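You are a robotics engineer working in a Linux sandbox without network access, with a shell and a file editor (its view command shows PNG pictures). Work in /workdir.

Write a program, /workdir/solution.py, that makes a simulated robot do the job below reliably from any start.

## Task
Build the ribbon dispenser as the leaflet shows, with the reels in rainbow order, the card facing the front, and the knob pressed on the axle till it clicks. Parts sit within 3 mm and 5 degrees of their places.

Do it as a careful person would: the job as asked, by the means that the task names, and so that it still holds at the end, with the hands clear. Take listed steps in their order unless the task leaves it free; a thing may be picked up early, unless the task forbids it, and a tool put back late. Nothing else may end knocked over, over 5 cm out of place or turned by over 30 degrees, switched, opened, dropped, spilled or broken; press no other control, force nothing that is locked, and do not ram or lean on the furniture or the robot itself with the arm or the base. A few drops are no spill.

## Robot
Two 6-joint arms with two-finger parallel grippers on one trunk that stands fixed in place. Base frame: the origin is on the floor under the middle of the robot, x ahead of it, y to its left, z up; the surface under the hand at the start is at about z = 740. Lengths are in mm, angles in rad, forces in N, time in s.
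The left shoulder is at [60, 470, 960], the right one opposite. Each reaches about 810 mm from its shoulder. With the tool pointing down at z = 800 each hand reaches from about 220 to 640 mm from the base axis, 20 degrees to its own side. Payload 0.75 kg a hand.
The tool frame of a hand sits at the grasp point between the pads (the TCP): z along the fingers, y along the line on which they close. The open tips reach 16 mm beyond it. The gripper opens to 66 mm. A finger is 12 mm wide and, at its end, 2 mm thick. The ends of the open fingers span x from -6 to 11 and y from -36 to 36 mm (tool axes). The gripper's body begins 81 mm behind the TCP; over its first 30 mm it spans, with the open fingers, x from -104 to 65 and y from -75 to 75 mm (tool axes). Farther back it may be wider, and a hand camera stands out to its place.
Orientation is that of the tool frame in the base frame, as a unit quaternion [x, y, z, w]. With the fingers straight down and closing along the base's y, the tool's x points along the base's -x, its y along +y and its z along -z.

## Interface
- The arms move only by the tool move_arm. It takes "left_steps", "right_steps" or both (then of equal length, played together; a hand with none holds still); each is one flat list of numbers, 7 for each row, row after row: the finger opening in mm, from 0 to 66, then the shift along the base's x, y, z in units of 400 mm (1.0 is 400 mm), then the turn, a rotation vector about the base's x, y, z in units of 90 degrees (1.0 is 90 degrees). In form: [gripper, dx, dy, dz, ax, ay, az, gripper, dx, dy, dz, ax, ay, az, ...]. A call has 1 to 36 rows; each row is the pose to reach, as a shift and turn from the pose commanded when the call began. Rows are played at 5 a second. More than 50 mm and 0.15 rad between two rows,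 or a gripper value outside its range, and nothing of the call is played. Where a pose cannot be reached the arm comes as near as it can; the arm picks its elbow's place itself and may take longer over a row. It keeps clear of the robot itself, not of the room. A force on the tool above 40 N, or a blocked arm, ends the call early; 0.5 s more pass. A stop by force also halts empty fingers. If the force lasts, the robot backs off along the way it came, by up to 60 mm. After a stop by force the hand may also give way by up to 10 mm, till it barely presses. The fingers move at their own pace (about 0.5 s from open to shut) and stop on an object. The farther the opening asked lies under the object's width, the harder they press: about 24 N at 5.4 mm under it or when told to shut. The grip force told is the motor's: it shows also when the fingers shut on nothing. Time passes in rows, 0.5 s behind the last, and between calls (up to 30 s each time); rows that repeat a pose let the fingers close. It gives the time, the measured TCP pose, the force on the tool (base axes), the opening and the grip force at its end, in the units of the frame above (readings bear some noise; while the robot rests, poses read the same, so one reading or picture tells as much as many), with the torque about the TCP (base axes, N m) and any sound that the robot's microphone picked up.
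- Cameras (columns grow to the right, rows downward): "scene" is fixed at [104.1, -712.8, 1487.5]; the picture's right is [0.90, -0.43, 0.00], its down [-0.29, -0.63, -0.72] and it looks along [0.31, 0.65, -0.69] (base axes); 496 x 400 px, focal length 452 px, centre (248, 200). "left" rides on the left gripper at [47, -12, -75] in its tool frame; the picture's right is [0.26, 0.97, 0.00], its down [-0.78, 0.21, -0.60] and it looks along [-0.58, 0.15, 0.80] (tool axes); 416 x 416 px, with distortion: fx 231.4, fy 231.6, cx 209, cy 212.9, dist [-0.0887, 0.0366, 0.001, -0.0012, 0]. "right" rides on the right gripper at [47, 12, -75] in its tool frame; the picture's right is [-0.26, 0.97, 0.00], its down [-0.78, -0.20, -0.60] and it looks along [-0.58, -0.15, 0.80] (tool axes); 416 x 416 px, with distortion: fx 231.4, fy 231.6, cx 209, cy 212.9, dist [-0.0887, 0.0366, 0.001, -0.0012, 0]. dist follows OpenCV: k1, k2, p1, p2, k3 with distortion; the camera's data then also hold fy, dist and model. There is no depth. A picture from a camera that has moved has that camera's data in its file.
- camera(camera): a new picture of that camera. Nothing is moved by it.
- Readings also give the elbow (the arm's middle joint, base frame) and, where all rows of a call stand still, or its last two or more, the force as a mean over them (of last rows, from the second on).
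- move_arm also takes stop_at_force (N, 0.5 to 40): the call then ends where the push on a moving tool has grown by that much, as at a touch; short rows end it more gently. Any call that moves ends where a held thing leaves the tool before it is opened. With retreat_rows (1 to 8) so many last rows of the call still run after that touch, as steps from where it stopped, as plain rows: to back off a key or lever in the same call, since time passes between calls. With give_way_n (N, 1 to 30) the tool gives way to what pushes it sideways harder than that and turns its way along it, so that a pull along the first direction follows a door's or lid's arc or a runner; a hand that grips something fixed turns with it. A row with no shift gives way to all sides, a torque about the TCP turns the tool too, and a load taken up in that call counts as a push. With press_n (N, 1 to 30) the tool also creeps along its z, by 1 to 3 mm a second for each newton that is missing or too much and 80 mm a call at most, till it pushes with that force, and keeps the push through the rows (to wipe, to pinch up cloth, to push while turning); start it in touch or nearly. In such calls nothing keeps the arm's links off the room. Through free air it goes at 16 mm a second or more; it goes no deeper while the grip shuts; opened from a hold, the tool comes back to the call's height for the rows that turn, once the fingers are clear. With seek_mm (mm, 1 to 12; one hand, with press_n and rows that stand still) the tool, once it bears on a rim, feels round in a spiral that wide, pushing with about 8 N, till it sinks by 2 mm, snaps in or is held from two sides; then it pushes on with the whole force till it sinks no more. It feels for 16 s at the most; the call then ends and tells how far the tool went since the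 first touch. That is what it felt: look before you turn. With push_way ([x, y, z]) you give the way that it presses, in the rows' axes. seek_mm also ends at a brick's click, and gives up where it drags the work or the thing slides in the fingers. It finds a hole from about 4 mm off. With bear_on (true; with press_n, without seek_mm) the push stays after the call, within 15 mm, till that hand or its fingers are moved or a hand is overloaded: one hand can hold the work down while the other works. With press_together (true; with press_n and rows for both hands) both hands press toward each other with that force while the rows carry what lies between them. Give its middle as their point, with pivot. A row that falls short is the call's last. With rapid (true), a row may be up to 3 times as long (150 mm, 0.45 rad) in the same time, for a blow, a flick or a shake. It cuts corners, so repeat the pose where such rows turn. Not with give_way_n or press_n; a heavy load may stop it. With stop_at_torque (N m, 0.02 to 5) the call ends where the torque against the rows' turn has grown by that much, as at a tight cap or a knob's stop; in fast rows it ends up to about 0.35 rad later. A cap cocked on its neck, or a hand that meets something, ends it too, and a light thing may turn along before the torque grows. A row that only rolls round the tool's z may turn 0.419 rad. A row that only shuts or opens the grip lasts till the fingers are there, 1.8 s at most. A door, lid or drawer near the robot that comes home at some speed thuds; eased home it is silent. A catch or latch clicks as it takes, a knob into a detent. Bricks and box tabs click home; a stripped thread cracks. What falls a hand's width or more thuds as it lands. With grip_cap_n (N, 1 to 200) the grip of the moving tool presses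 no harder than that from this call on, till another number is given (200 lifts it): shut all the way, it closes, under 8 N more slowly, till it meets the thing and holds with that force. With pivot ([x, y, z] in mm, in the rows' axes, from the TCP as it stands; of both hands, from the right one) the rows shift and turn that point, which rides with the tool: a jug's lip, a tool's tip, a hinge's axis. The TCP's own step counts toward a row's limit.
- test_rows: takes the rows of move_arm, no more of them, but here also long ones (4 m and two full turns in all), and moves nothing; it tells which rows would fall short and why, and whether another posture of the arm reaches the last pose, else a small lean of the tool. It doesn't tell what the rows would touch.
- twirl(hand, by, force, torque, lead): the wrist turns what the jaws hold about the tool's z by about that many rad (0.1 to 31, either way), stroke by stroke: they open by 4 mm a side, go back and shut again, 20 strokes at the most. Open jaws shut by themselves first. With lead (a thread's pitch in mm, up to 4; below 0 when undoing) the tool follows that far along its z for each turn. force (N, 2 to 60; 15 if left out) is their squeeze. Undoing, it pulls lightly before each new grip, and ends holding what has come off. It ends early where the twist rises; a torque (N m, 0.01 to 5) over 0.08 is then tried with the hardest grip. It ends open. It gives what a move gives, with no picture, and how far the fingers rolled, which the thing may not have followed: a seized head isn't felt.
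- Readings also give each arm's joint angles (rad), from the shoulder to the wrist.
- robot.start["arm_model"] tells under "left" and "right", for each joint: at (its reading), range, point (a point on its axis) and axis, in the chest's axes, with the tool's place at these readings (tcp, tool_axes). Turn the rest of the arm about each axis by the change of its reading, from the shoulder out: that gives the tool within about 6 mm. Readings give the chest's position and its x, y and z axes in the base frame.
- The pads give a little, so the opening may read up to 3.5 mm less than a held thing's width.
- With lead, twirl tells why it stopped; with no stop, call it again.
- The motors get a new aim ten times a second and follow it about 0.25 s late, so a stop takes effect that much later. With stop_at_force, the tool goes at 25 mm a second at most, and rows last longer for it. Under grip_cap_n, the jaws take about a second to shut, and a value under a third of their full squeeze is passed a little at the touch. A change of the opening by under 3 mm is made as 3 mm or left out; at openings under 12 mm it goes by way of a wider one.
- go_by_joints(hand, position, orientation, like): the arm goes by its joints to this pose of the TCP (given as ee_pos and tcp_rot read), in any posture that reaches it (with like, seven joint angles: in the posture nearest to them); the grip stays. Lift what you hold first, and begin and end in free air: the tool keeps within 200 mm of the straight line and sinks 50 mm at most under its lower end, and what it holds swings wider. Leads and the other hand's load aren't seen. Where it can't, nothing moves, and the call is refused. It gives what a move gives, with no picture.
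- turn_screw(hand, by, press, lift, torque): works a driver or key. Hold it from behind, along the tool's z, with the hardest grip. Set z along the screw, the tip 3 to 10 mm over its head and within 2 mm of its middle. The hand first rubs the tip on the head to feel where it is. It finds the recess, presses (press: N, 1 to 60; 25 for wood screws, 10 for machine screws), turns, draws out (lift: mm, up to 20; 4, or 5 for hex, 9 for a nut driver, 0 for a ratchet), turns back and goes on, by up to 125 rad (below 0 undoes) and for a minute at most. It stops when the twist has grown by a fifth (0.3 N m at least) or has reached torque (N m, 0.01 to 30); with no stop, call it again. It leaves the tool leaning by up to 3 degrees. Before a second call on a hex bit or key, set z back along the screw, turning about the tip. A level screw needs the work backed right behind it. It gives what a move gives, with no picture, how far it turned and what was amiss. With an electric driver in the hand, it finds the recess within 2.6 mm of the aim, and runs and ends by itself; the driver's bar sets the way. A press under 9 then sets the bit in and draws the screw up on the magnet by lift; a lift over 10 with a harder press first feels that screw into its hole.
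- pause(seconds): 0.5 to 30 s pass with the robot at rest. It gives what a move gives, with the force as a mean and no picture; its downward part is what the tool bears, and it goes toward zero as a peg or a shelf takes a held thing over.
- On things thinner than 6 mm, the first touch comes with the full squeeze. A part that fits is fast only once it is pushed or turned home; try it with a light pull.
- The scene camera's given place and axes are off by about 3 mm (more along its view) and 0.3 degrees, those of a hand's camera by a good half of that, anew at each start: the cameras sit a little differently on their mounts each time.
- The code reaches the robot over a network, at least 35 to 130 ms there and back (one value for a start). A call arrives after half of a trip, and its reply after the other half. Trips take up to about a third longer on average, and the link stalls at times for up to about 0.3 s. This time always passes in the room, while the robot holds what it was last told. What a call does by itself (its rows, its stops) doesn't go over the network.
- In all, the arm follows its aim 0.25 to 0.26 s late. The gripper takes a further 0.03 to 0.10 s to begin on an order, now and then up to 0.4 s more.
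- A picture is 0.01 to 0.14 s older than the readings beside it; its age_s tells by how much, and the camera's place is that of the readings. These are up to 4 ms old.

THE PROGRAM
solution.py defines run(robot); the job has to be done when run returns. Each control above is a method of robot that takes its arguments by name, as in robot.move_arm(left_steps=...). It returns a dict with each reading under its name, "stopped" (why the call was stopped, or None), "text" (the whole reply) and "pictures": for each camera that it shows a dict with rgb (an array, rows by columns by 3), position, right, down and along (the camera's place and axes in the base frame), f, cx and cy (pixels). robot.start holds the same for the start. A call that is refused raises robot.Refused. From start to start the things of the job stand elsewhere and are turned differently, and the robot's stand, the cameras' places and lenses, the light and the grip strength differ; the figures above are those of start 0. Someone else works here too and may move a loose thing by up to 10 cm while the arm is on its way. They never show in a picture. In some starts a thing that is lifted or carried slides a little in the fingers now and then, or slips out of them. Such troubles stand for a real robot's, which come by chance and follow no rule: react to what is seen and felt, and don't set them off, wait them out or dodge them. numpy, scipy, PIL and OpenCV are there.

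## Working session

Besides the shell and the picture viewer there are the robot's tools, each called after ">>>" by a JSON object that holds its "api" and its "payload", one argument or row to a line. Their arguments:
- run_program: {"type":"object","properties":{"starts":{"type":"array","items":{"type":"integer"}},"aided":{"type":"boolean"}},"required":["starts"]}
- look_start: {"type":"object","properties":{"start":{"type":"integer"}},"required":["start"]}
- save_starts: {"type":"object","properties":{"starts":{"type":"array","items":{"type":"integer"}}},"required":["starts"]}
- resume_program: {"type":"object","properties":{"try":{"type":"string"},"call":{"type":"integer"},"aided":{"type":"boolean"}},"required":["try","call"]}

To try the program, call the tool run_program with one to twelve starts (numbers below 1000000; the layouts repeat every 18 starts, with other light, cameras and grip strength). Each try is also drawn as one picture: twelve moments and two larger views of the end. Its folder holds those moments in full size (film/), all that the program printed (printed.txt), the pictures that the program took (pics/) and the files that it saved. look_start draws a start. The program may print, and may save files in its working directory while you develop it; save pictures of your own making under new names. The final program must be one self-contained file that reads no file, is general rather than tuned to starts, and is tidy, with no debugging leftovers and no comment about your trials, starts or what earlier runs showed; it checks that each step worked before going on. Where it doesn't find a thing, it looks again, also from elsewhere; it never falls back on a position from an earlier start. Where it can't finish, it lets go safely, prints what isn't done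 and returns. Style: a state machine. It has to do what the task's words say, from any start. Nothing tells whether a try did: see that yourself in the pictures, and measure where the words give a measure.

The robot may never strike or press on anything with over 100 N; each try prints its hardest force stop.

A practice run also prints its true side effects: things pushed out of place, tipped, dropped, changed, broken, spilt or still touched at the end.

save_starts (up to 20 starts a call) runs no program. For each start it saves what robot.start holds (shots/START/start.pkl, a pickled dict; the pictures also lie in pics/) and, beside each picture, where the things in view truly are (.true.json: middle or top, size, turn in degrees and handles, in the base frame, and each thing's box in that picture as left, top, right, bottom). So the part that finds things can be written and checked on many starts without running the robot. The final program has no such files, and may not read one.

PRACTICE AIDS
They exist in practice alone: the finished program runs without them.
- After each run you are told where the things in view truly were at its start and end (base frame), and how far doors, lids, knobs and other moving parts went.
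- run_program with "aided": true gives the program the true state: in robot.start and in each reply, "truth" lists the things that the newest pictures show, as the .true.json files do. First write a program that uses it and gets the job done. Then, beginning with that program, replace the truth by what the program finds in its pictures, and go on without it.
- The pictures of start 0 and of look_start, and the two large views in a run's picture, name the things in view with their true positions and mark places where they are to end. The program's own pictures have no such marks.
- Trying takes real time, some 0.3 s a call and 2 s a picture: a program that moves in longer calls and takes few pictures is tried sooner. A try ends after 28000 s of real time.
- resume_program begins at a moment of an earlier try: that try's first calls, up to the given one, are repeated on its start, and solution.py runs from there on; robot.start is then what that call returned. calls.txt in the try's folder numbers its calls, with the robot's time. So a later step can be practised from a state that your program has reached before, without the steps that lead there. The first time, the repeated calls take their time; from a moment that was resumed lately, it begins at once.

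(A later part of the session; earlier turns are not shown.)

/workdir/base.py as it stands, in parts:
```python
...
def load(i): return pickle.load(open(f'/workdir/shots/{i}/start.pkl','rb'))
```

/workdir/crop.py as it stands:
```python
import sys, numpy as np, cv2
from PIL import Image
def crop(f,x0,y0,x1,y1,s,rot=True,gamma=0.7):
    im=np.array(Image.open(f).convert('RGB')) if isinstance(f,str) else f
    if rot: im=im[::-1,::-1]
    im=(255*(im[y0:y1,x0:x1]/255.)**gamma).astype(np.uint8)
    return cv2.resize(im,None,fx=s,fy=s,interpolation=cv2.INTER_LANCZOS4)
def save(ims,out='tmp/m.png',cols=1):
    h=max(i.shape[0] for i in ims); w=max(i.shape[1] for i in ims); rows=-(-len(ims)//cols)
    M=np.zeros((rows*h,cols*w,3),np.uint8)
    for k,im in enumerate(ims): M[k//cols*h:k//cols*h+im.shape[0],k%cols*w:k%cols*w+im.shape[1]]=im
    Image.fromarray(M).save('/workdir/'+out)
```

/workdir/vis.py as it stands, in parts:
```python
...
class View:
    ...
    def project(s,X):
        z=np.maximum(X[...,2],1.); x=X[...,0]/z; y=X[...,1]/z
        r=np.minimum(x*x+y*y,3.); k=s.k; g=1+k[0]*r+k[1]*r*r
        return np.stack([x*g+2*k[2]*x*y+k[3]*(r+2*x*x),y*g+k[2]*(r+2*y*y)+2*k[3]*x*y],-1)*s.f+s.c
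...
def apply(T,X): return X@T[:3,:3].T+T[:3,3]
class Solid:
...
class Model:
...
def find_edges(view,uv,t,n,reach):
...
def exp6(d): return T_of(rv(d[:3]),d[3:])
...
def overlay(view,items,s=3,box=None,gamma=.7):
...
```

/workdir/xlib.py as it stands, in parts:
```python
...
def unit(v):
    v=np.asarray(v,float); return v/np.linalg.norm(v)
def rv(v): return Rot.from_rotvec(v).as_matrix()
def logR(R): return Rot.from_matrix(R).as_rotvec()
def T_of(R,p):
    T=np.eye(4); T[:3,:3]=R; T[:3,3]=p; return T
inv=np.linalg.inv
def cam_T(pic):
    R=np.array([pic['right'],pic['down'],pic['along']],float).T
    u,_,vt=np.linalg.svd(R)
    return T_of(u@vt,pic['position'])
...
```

View /workdir/tmp/m.png

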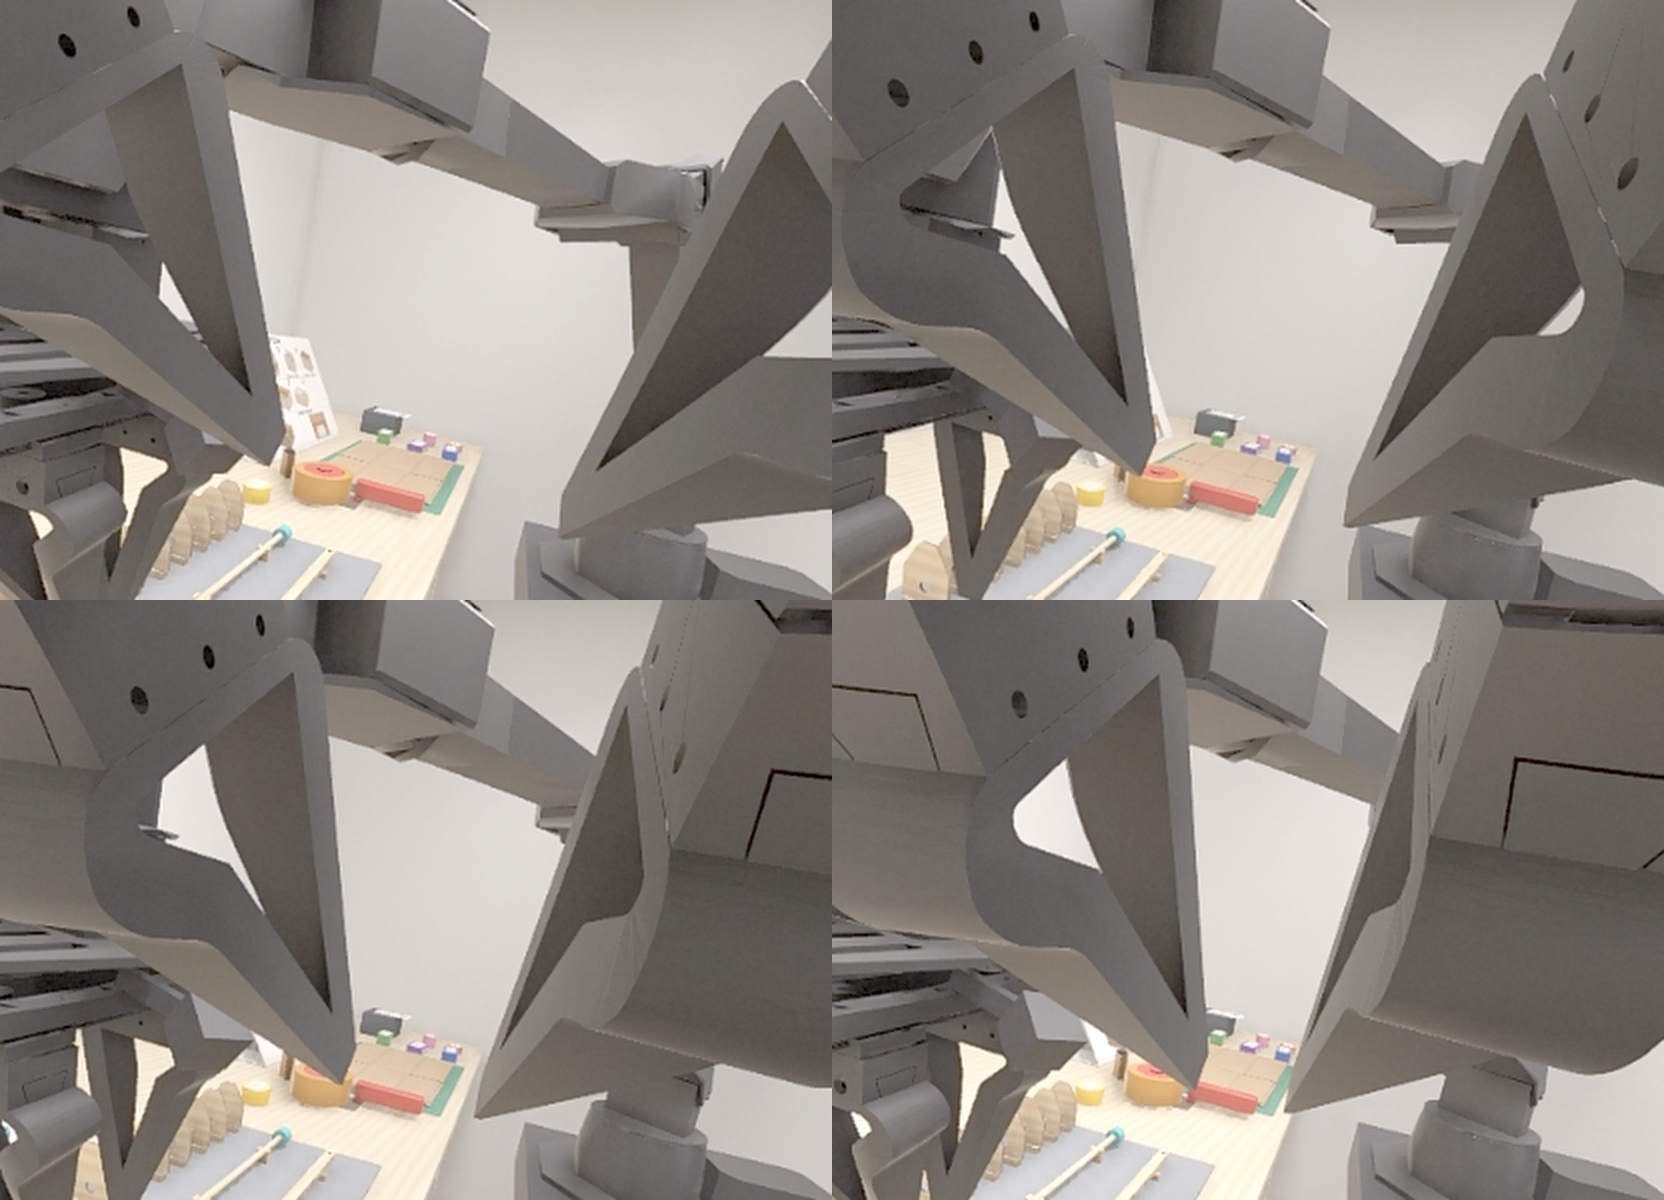

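View /workdir/tmp/m2.png

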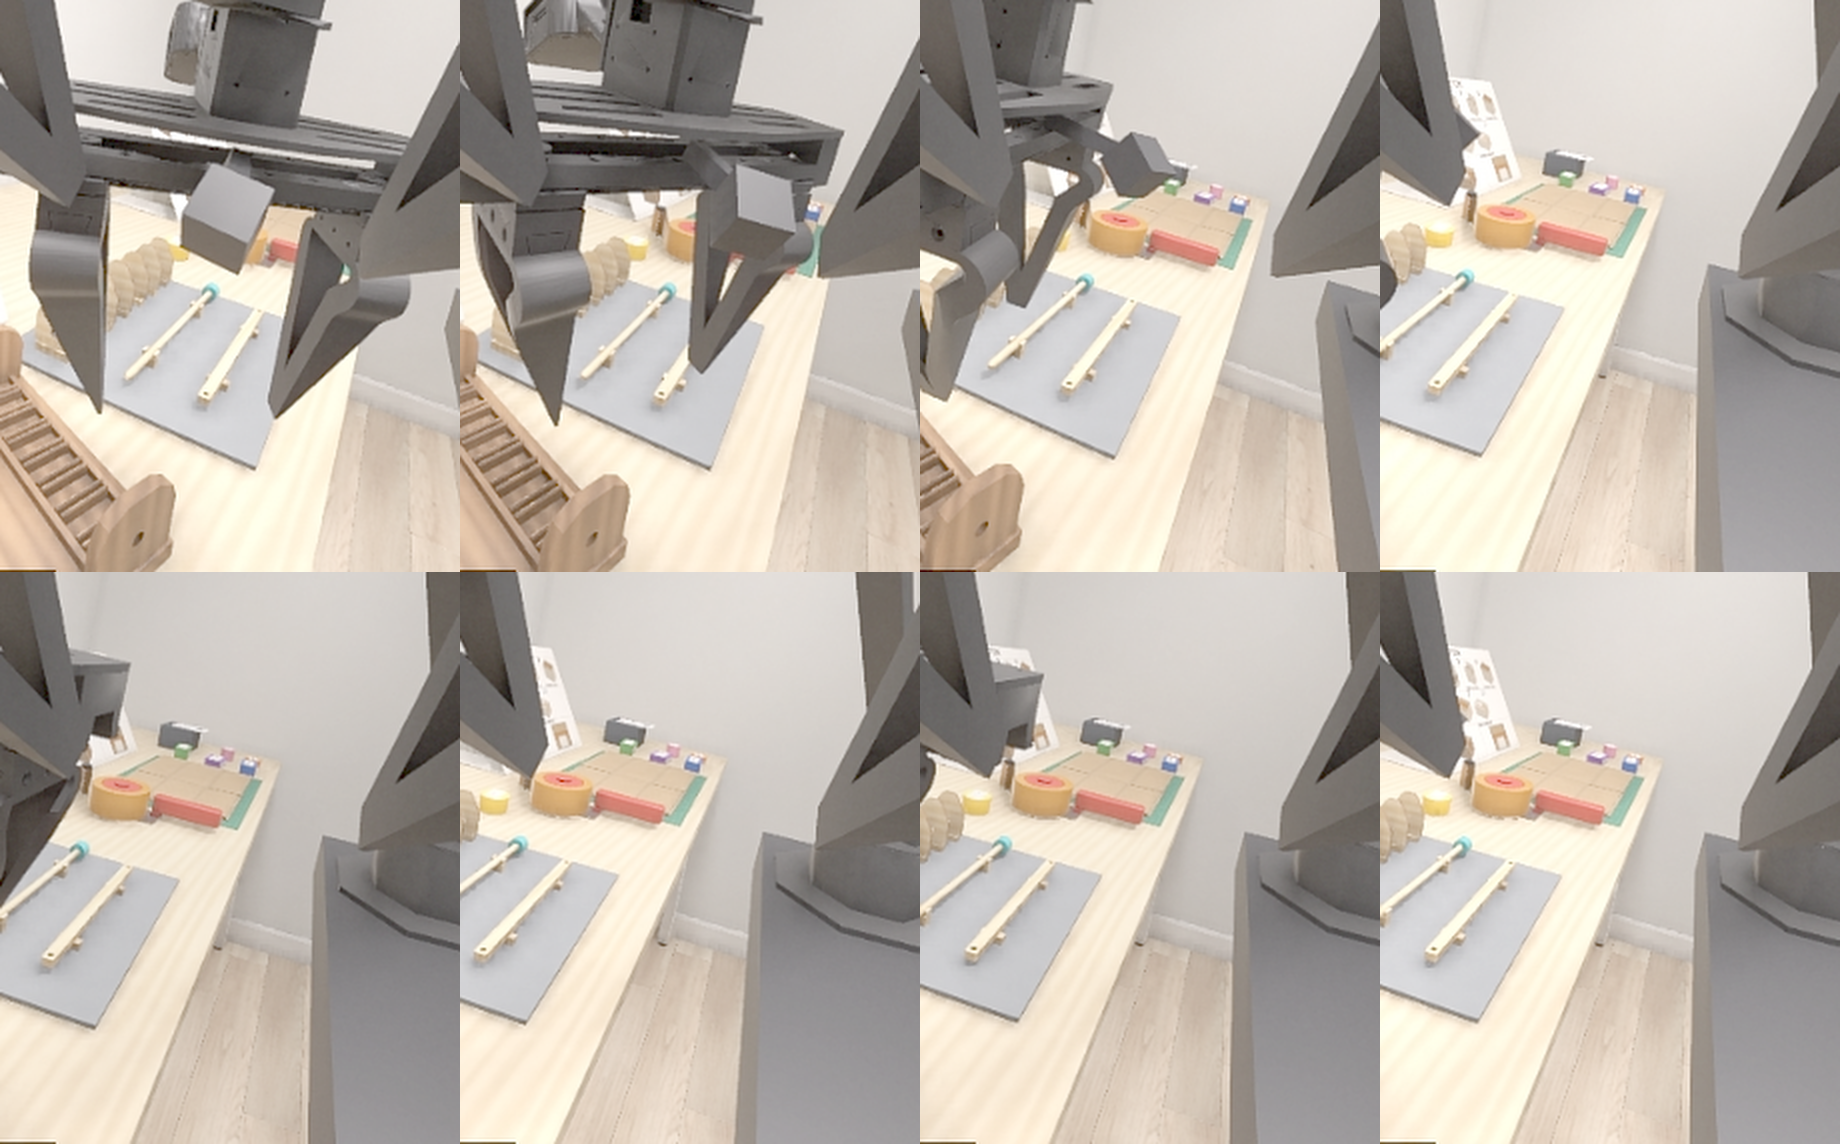

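```bash
cd /workdir && cat > t5.py <<'E'
from vis import *
from crop import *
from scipy.optimize import least_squares
L=pickle.load(open('runs/008_start17/log.pkl','rb'))
H=[l for l in L if l[0]=='hand']
Xs={}
for n in ('left','right'):
    A=[]
    for i in range(18):
        s=pickle.load(open(f'shots/{i}/start.pkl','rb'))
        T=T_of(Rot.from_quat(s[n+'_tcp_rot']).as_matrix(),s[n+'_ee_pos']); A.append(inv(T)@cam_T(s['pictures'][n]))
        if n=='left': print(i,np.round(A[-1][:3,3],1),[round(s['pictures'][m][k],1) for m in ('left','right') for k in ('f','fy','cx','cy')],s['pictures'][n]['dist'])
    R=Rot.from_matrix([a[:3,:3] for a in A]).mean(); print(n,np.round(np.mean([a[:3,3] for a in A],0),2),np.round(np.std([a[:3,3] for a in A],0),2),np.round(R.as_matrix(),4),np.round(R.as_rotvec(),4),np.degrees(np.std([logR(a[:3,:3]@R.as_matrix().T) for a in A],0)))
    Xs[n]=T_of(R.as_matrix(),[47,-12 if n=='left' else 12,-75])
v=View(H[8][2]['pictures']['left']); G=[65.9,45.9,30,20]
D={1:([(273,465),(314,474),(342,482),(361,486)],[(558,538),(511,528),(474,518),(451,513)]),
2:([(283,436),(321,444),(354,452),(375,455)],[(561,497),(514,488),(480,479),(459,474)]),
3:([(251,395),(294,404),(329,411),(350,416)],[(596,470),(543,459),(503,448),(476,440)]),
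4:([(183,63),(242,67),(293,72),(326,74)],[(783,121),(696,113),(628,105),(585,101)]),
5:([(95,322),(153,331),(207,340),(244,349)],[(730,454),(635,435),(568,416),(527,409)]),
6:([(110,250),(171,256),(228,263),(268,269)],[(764,356),(662,337),(584,321),(536,312)])}
def res(x):
    X=Xs['left']@exp6(np.r_[x[:3],0,0,0]); X[1,3]+=x[3]; r=[]
    for k,(A,B) in D.items():
        p=x[4+3*(k-1):7+3*(k-1)]
        for s,U in ((1,A),(-1,B)):
            for g,u in zip(G,U):
                r+=list(v.project(apply(inv(X),np.array([p[0],s*(g/2+p[1]),p[2]])))-(415-((np.array(u)+.5)/2-.5)))
    return np.r_[r,x[:3]/.003]
r=least_squares(res,np.r_[0,0,0,0,[0,0,0]*6],loss='soft_l1'); print(np.round(r.x[:4],4)); print(np.round(r.x[4:].reshape(-1,3),2)); print(np.round(r.fun[:-3].reshape(6,-1).std(1),2))
E
python3 t5.py
```

```text
0 [ 49.1 -12.7 -75.6] [231.4, 231.6, 209.0, 212.9, 231.4, 231.6, 209.0, 212.9] [-0.0887  0.0366  0.001  -0.0012  0.    ]
1 [ 47.4 -11.1 -75.8] [231.4, 231.6, 209.0, 212.9, 231.4, 231.6, 209.0, 212.9] [-0.0887  0.0366  0.001  -0.0012  0.    ]
2 [ 48.1 -11.9 -75.4] [231.4, 231.6, 209.0, 212.9, 231.4, 231.6, 209.0, 212.9] [-0.0887  0.0366  0.001  -0.0012  0.    ]
3 [ 48.1 -11.3 -75.7] [231.4, 231.6, 209.0, 212.9, 231.4, 231.6, 209.0, 212.9] [-0.0887  0.0366  0.001  -0.0012  0.    ]
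4 [ 45.8 -12.9 -75.5] [231.4, 231.6, 209.0, 212.9, 231.4, 231.6, 209.0, 212.9] [-0.0887  0.0366  0.001  -0.0012  0.    ]
5 [ 45.7 -11.8 -75.8] [231.4, 231.6, 209.0, 212.9, 231.4, 231.6, 209.0, 212.9] [-0.0887  0.0366  0.001  -0.0012  0.    ]
6 [ 46.3 -14.4 -75.2] [231.4, 231.6, 209.0, 212.9, 231.4, 231.6, 209.0, 212.9] [-0.0887  0.0366  0.001  -0.0012  0.    ]
7 [ 46.5 -14.2 -75.7] [231.4, 231.6, 209.0, 212.9, 231.4, 231.6, 209.0, 212.9] [-0.0887  0.0366  0.001  -0.0012  0.    ]
8 [ 48.6 -13.9 -75.6] [231.4, 231.6, 209.0, 212.9, 231.4, 231.6, 209.0, 212.9] [-0.0887  0.0366  0.001  -0.0012  0.    ]
9 [ 48.  -13.1 -75.5] [231.4, 231.6, 209.0, 212.9, 231.4, 231.6, 209.0, 212.9] [-0.0887  0.0366  0.001  -0.0012  0.    ]
10 [ 47.5 -13.8 -75.6] [231.4, 231.6, 209.0, 212.9, 231.4, 231.6, 209.0, 212.9] [-0.0887  0.0366  0.001  -0.0012  0.    ]
11 [ 46.7 -14.4 -75.5] [231.4, 231.6, 209.0, 212.9, 231.4, 231.6, 209.0, 212.9] [-0.0887  0.0366  0.001  -0.0012  0.    ]
12 [ 48.  -13.7 -75.8] [231.4, 231.6, 209.0, 212.9, 231.4, 231.6, 209.0, 212.9] [-0.0887  0.0366  0.001  -0.0012  0.    ]
13 [ 47.3 -14.2 -75.3] [231.4, 231.6, 209.0, 212.9, 231.4, 231.6, 209.0, 212.9] [-0.0887  0.0366  0.001  -0.0012  0.    ]
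14 [ 47.6 -13.7 -75.7] [231.4, 231.6, 209.0, 212.9, 231.4, 231.6, 209.0, 212.9] [-0.0887  0.0366  0.001  -0.0012  0.    ]
15 [ 46.  -11.7 -75.9] [231.4, 231.6, 209.0, 212.9, 231.4, 231.6, 209.0, 212.9] [-0.0887  0.0366  0.001  -0.0012  0.    ]
16 [ 46.4 -14.1 -75.7] [231.4, 231.6, 209.0, 212.9, 231.4, 231.6, 209.0, 212.9] [-0.0887  0.0366  0.001  -0.0012  0.    ]
17 [ 45.8 -12.1 -75.6] [231.4, 231.6, 209.0, 212.9, 231.4, 231.6, 209.0, 212.9] [-0.0887  0.0366  0.001  -0.0012  0.    ]
left [ 47.16 -13.07 -75.6 ] [1.01 1.11 0.18] [[ 2.561e-01 -7.755e-01 -5.770e-01]
 [ 9.666e-01  2.054e-01  1.530e-01]
 [-1.000e-04 -5.970e-01  8.023e-01]] [-0.5442 -0.4186  1.2641] [0.07498153 0.07784141 0.05376958]
right [ 47.59  12.69 -75.95] [1.06 1.12 0.17] [[-0.2561 -0.7755 -0.577 ]
 [ 0.9666 -0.2055 -0.1529]
 [ 0.     -0.5969  0.8023]] [-0.4484 -0.5827  1.7593] [0.05922766 0.0628261  0.06413164]
[-3.000e-04  2.500e-03 -6.000e-04 -9.909e-01]
[[ 3.860e+00  6.900e-01  2.168e+01]
 [-3.510e+00 -3.000e-02  1.819e+01]
 [-1.730e+00  2.600e+00  9.600e-01]
 [-2.080e+01  7.600e+00 -5.290e+01]
 [ 1.493e+01  6.940e+00 -3.406e+01]
 [ 7.090e+00  6.360e+00 -4.073e+01]]
[0.98 0.52 0.66 0.47 1.57 1.47]
```

```bash
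cd /workdir && cat > t6.py <<'E'
from vis import *
from crop import *
FP=dict(a=0.,b=.115,c=0.03,a2=1.,b2=.36,c2=0.,t1x=3.9,t1z=21.,t2x=-3.5,t2z=18.2,b2x=-27.,h0x=-1.7,h0z=1.,h1x=-20.8,h2x=7.1,k1x=14.9)
def finger(P,g,**k):
    globals().update(P); S=[]
    def bar(A,B,s,**k):
        return Solid([[(x,s*(g/2+(a+b*(18-z)+c*x if not o else a2+b2*(18-z)+c2*x)),z) for (x,z),o in ((p,0),(q,0),(q,1),(p,1))] for p,q in (A,B)],**k)
    lin=lambda p,q,z:(p[0]+(q[0]-p[0])*(z-p[1])/(q[1]-p[1]),z)
    T1,T2,B2,H0,H1,H2,K1=(t1x,t1z),(t2x,t2z),(b2x,-53),(h0x,h0z),(h1x,-53),(h2x,-40.7),(k1x,-34)
    P1,P2=lin(T1,K1,h0z),lin(T2,B2,h0z)
    for s in (-1,1):
        S+=[bar((T1,T2),(P1,P2),s),bar((H0,P2),(H1,B2),s),bar((P1,H0),(K1,H2),s)]
    return Model(S,**k)
XL=T_of(rv([-0.5442,-0.4186,1.2641]),[47.2,-13,-75.6]); XR=T_of(rv([-0.4484,-0.5827,1.7593]),[47.2,13,-75.6])
if __name__=='__main__':
    L=pickle.load(open('runs/008_start17/log.pkl','rb'))
    H=[l for l in L if l[0]=='hand']
    ims=[]
    for k in (8,14,13,12):
        v=View(H[k][2]['pictures']['left']); M=finger(FP,H[k][3]['left_grip_width'])
        ims.append(overlay(v,[(M,inv(XL))],2,(0,116,416,416),.45))
    save(ims,cols=2)
E
python3 t6.py
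```

```text
(no output)
```

View /workdir/tmp/m.png

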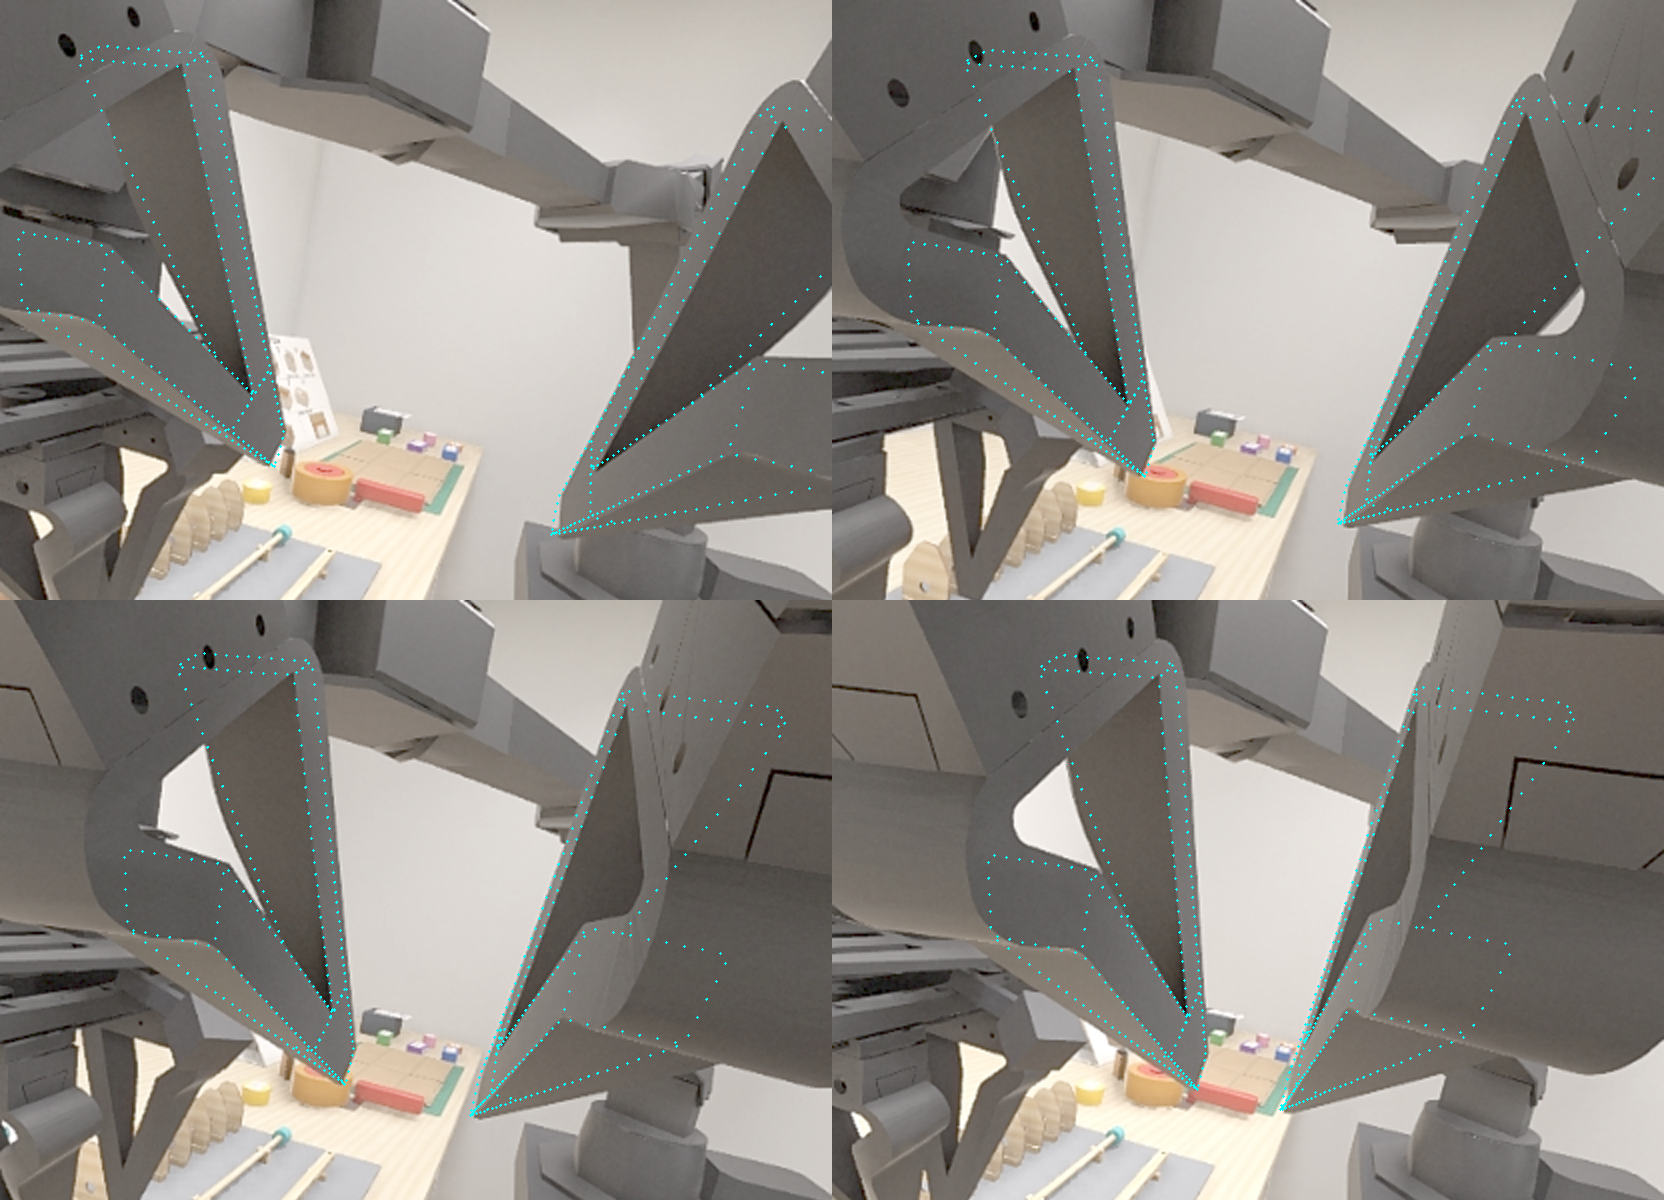

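```bash
cd /workdir && cat > t7.py <<'E'
from vis import *
from crop import *
from t6 import XL,XR
from scipy.optimize import least_squares
# segments: (x,y,z)->(x,y,z)
Q=np.array([[-3.9,0.2,17,-24.5,7,-45],[3.2,0.6,20.7,-3.,0.,18.4],[4.3,2.5,18,13,17,-25.],[-2.2,2.6,-1,-18,7,-45],[-1.3,2.6,-1,6.5,6.3,-38],[4.6,1.2,18,14.4,6.8,-32]])
N=[30,6,24,20,20,20]
def pts(Q,g):
    P=[];t=[]
    for s in (-1,1):
        for q,n in zip(Q,N):
            a,b=q[:3].copy(),q[3:].copy(); a[1]=s*(a[1]+g/2); b[1]=s*(b[1]+g/2)
            P.append(a+np.outer((np.arange(n)+.5)/n,b-a)); t+=[unit(b-a)]*n
    return np.vstack(P),np.array(t)
L=pickle.load(open('runs/008_start17/log.pkl','rb'))
O=[]; X0=[]; given=[]
for i in range(18):
    s=pickle.load(open(f'shots/{i}/start.pkl','rb'))
    for n,X in (('left',XL),('right',XR)):
        O.append((View(s['pictures'][n]),s[n+'_grip_width'],len(X0))); X0.append(X)
        given.append((inv(T_of(Rot.from_quat(s[n+'_tcp_rot']).as_matrix(),s[n+'_ee_pos']))@cam_T(s['pictures'][n]))[:3,3]-X[:3,3])
for tag,n,k in (('hand','left',34),('self','right',35)):
    for l in [l for l in L if l[0]==tag][11:]: O.append((View(l[2]['pictures'][n]),l[3][n+'_grip_width'],k))
D=np.zeros((36,6))
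def Xof(k,d): return T_of(rv(d[:3])@X0[k][:3,:3],X0[k][:3,3]+d[3:])
seg=np.tile(np.repeat(np.arange(len(N)),N),2)
for it,reach in enumerate((9,8,6,4,3,2,2,2)):
    H=np.eye(Q.size)*1.; gq=np.zeros(Q.size); acc={}; R=[]
    for v,g,k in O:
        def pr(Q,d): return v.project(apply(inv(Xof(k,d)),pts(Q,g)[0]))
        P,t=pts(Q,g); T=inv(Xof(k,D[k])); uv=v.project(apply(T,P)); t=v.project(apply(T,P+t*.5))-uv; t/=np.linalg.norm(t,axis=1)[:,None]; n=np.c_[-t[:,1],t[:,0]]
        off,st=find_edges(v,uv,t,n,reach); w=np.clip(st-.5,0,1)*(uv>4).all(1)*(uv<411).all(1)/(1+(off/(reach*.5))**2)**2
        if it<3: w*=seg<3
        J=np.stack([((pr(Q,D[k]+e*1e-4)-uv)*n).sum(1)*1e4 for e in np.eye(6)],1)
        K=np.stack([((pr(Q+e.reshape(Q.shape)*1e-3,D[k])-uv)*n).sum(1)*1e3 for e in np.eye(Q.size)],1)
        a=acc.setdefault(k,[np.diag(1/np.array([.003,.003,.003,2,2,2])**2),np.zeros((Q.size,6)),-D[k]/np.array([.003,.003,.003,2,2,2])**2])
        a[0]+=(J.T*w)@J; a[1]+=(K.T*w)@J; a[2]+=(J.T*w)@off; H+=(K.T*w)@K; gq+=(K.T*w)@off; R.append((off,w))
    for A,B,g in acc.values(): H-=B@inv(A)@B.T; gq-=B@inv(A)@g
    dq=np.linalg.solve(H,gq) if it>1 else gq*0
    for k,(A,B,g) in acc.items(): D[k]+=inv(A)@(g-B.T@dq)
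    Q+=dq.reshape(Q.shape)
    off=np.array([r[0] for r in R]); w=np.array([r[1] for r in R])
    print(it,[(round(float(np.sqrt((off**2*w)[:,seg==j].sum()/(w[:,seg==j].sum()+1e-9))),2),round(float(w[:,seg==j].mean()),2)) for j in range(len(N))])
np.set_printoptions(suppress=True,linewidth=200)
print(np.round(Q,2)); print(np.round(np.c_[np.degrees(D[:,:3]),D[:,3:],given],2)); print(np.round(np.corrcoef(D[:,3:].T,np.array(given).T)[:3,3:],2))
E
python3 t7.py
```

```text
0 [(1.95, 0.66), (2.0, 0.66), (3.73, 0.22), (0.0, 0.0), (0.0, 0.0), (0.0, 0.0)]
1 [(1.29, 0.79), (1.64, 0.69), (2.51, 0.34), (0.0, 0.0), (0.0, 0.0), (0.0, 0.0)]
2 [(0.97, 0.79), (1.39, 0.58), (1.55, 0.4), (0.0, 0.0), (0.0, 0.0), (0.0, 0.0)]
3 [(0.45, 0.88), (0.89, 0.57), (0.93, 0.4), (1.85, 0.2), (1.14, 0.35), (1.15, 0.16)]
4 [(0.33, 0.88), (0.71, 0.5), (0.6, 0.42), (0.8, 0.52), (0.66, 0.41), (0.73, 0.18)]
5 [(0.24, 0.86), (0.52, 0.41), (0.33, 0.43), (0.29, 0.78), (0.4, 0.39), (0.48, 0.16)]
6 [(0.23, 0.87), (0.52, 0.41), (0.28, 0.46), (0.23, 0.84), (0.4, 0.4), (0.47, 0.17)]
7 [(0.21, 0.88), (0.5, 0.43), (0.27, 0.46), (0.23, 0.85), (0.39, 0.41), (0.46, 0.19)]
[[ -1.48  -0.45  16.06 -23.76   5.76 -45.47]
 [  3.85  -0.25  18.43  -2.91  -0.14  17.38]
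 [  5.96  -0.03  17.46  14.35  18.22 -24.31]
 [  1.4    1.67  -2.43 -14.38   6.   -46.54]
 [  0.04   1.32  -0.88   6.96   5.48 -38.02]
 [  5.84   0.09  18.11  15.42   4.89 -32.02]]
[[-0.12  0.05  0.04  0.11  1.69  2.12  1.9   0.31 -0.01]
 [-0.07 -0.02  0.02  0.4   0.79 -0.16 -0.7   0.99 -0.23]
 [-0.1   0.04  0.01 -0.99 -0.26 -0.13  0.15  1.91 -0.16]
 [ 0.01 -0.01 -0.01 -1.68 -1.35  5.64 -1.56 -0.97 -0.22]
 [-0.06 -0.02 -0.   -0.71  1.92  4.85  0.93  1.11  0.24]
 [ 0.08 -0.05  0.1  -0.36 -2.25 -3.36 -1.17  0.28 -0.33]
 [-0.06 -0.03 -0.01  0.05  1.29  1.85  0.91  1.66 -0.13]
 [-0.04  0.07  0.11 -0.72 -2.17 -5.65 -1.74 -0.61 -0.43]
 [-0.14 -0.1   0.   -0.02 -1.08 -2.92 -1.4   0.06  0.13]
 [-0.05  0.06  0.02 -0.25 -0.24  2.81  0.79 -1.56 -0.29]
 [-0.06 -0.03  0.03  0.41 -0.82 -3.48 -1.49  1.16 -0.16]
 [ 0.09  0.04 -0.08 -1.31 -0.52  3.36  0.36 -2.41 -0.55]
 [-0.18 -0.02  0.06  0.84  0.82 -0.01 -0.93 -1.39  0.35]
 [-0.02 -0.04  0.02 -0.13 -0.83  2.63  1.88 -0.21 -0.31]
 [-0.04 -0.06  0.   -1.03  1.66  4.7  -0.69 -1.24 -0.08]
 [-0.06 -0.02  0.02  0.01 -0.91  2.04  1.48 -0.21 -0.42]
 [-0.07  0.   -0.08  0.01 -0.17 -2.61  1.38 -0.94  0.04]
 [-0.01 -0.01 -0.01  1.33  0.58 -4.06  0.34  1.24 -0.61]
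 [-0.05  0.03  0.02  0.04  0.36  3.56  0.76 -0.09  0.07]
 [-0.04  0.03  0.06  0.77  0.24 -0.67  0.46  0.44 -0.25]
 [-0.16  0.02  0.08 -2.71  0.2   6.18  0.33 -0.84  0.03]
 [ 0.19  0.03 -0.1  -1.77 -1.29  5.99  1.02  0.19 -0.02]
 [ 0.06 -0.   -0.05  0.65  0.25  1.49 -0.52 -1.44  0.12]
 [-0.02 -0.08  0.02  1.05  0.63 -5.47  1.98 -0.41 -0.41]
 [-0.12  0.07 -0.03 -0.33  0.33 -3.04  0.78 -0.74 -0.2 ]
 [-0.03 -0.01  0.01 -0.15 -0.68  2.06  0.91  1.28 -0.59]
 [-0.13  0.04  0.06  0.23  0.83 -0.09  0.07 -1.19  0.3 ]
 [-0.07  0.01  0.   -2.8  -0.48  4.86  0.78  0.44 -0.1 ]
 [ 0.06 -0.05 -0.12  1.    1.29 -4.95  0.43 -0.69 -0.08]
 [-0.06 -0.03  0.    0.33  0.19  2.19  0.45  0.75 -0.1 ]
 [-0.05 -0.04 -0.11  0.03 -0.43 -3.96 -1.17  1.27 -0.35]
 [-0.04 -0.09  0.06 -0.72 -0.47 -3.67  0.06 -1.95 -0.54]
 [-0.06  0.02  0.   -0.07  0.2   3.18 -0.79 -1.09 -0.15]
 [ 0.02  0.03  0.02 -0.33 -0.05 -2.41  1.5  -0.46 -0.53]
 [-0.17  0.07  0.15  1.35  0.36 -5.03 -1.42  0.92 -0.03]
 [-0.11  0.08 -0.11  0.07  0.62 -4.31  0.13 -2.31 -0.4 ]]
[[-0.04  0.15 -0.  ]
 [ 0.31  0.02  0.38]
 [ 0.24 -0.05  0.3 ]]
```

```bash
cd /workdir && cat > t8.py <<'E'
from crop import *
p='runs/008_start17/pics/'
save([crop(p+'017_left.png',120,245,250,375,4),crop(p+'100_left.png',145,245,285,385,4),crop(p+'114_left.png',150,270,230,350,7),crop(p+'067_left.png',170,270,250,350,7),
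crop(p+'095_left.png',125,265,245,385,4),crop(p+'123_left.png',150,280,280,410,4),crop(p+'017_left.png',290,320,370,400,7),crop(p+'030_left.png',100,300,230,416,4),crop(p+'076_left.png',140,260,270,390,4)],cols=3)
save([crop(p+'176_right.png',140,190,260,310,5),crop(p+'193_right.png',180,230,320,370,4),crop(p+'176_right.png',220,280,330,370,5),crop(p+'185_right.png',100,285,240,395,4),crop(p+'162_right.png',210,260,300,350,6),crop(p+'198_right.png',160,190,290,330,4),crop(p+'153_right.png',120,230,260,380,4),crop(p+'189_right.png',20,240,240,416,3),crop(p+'144_right.png',130,295,230,416,5)],'tmp/m2.png',cols=3)
E
python3 t8.py
```

```text
(no output)
```

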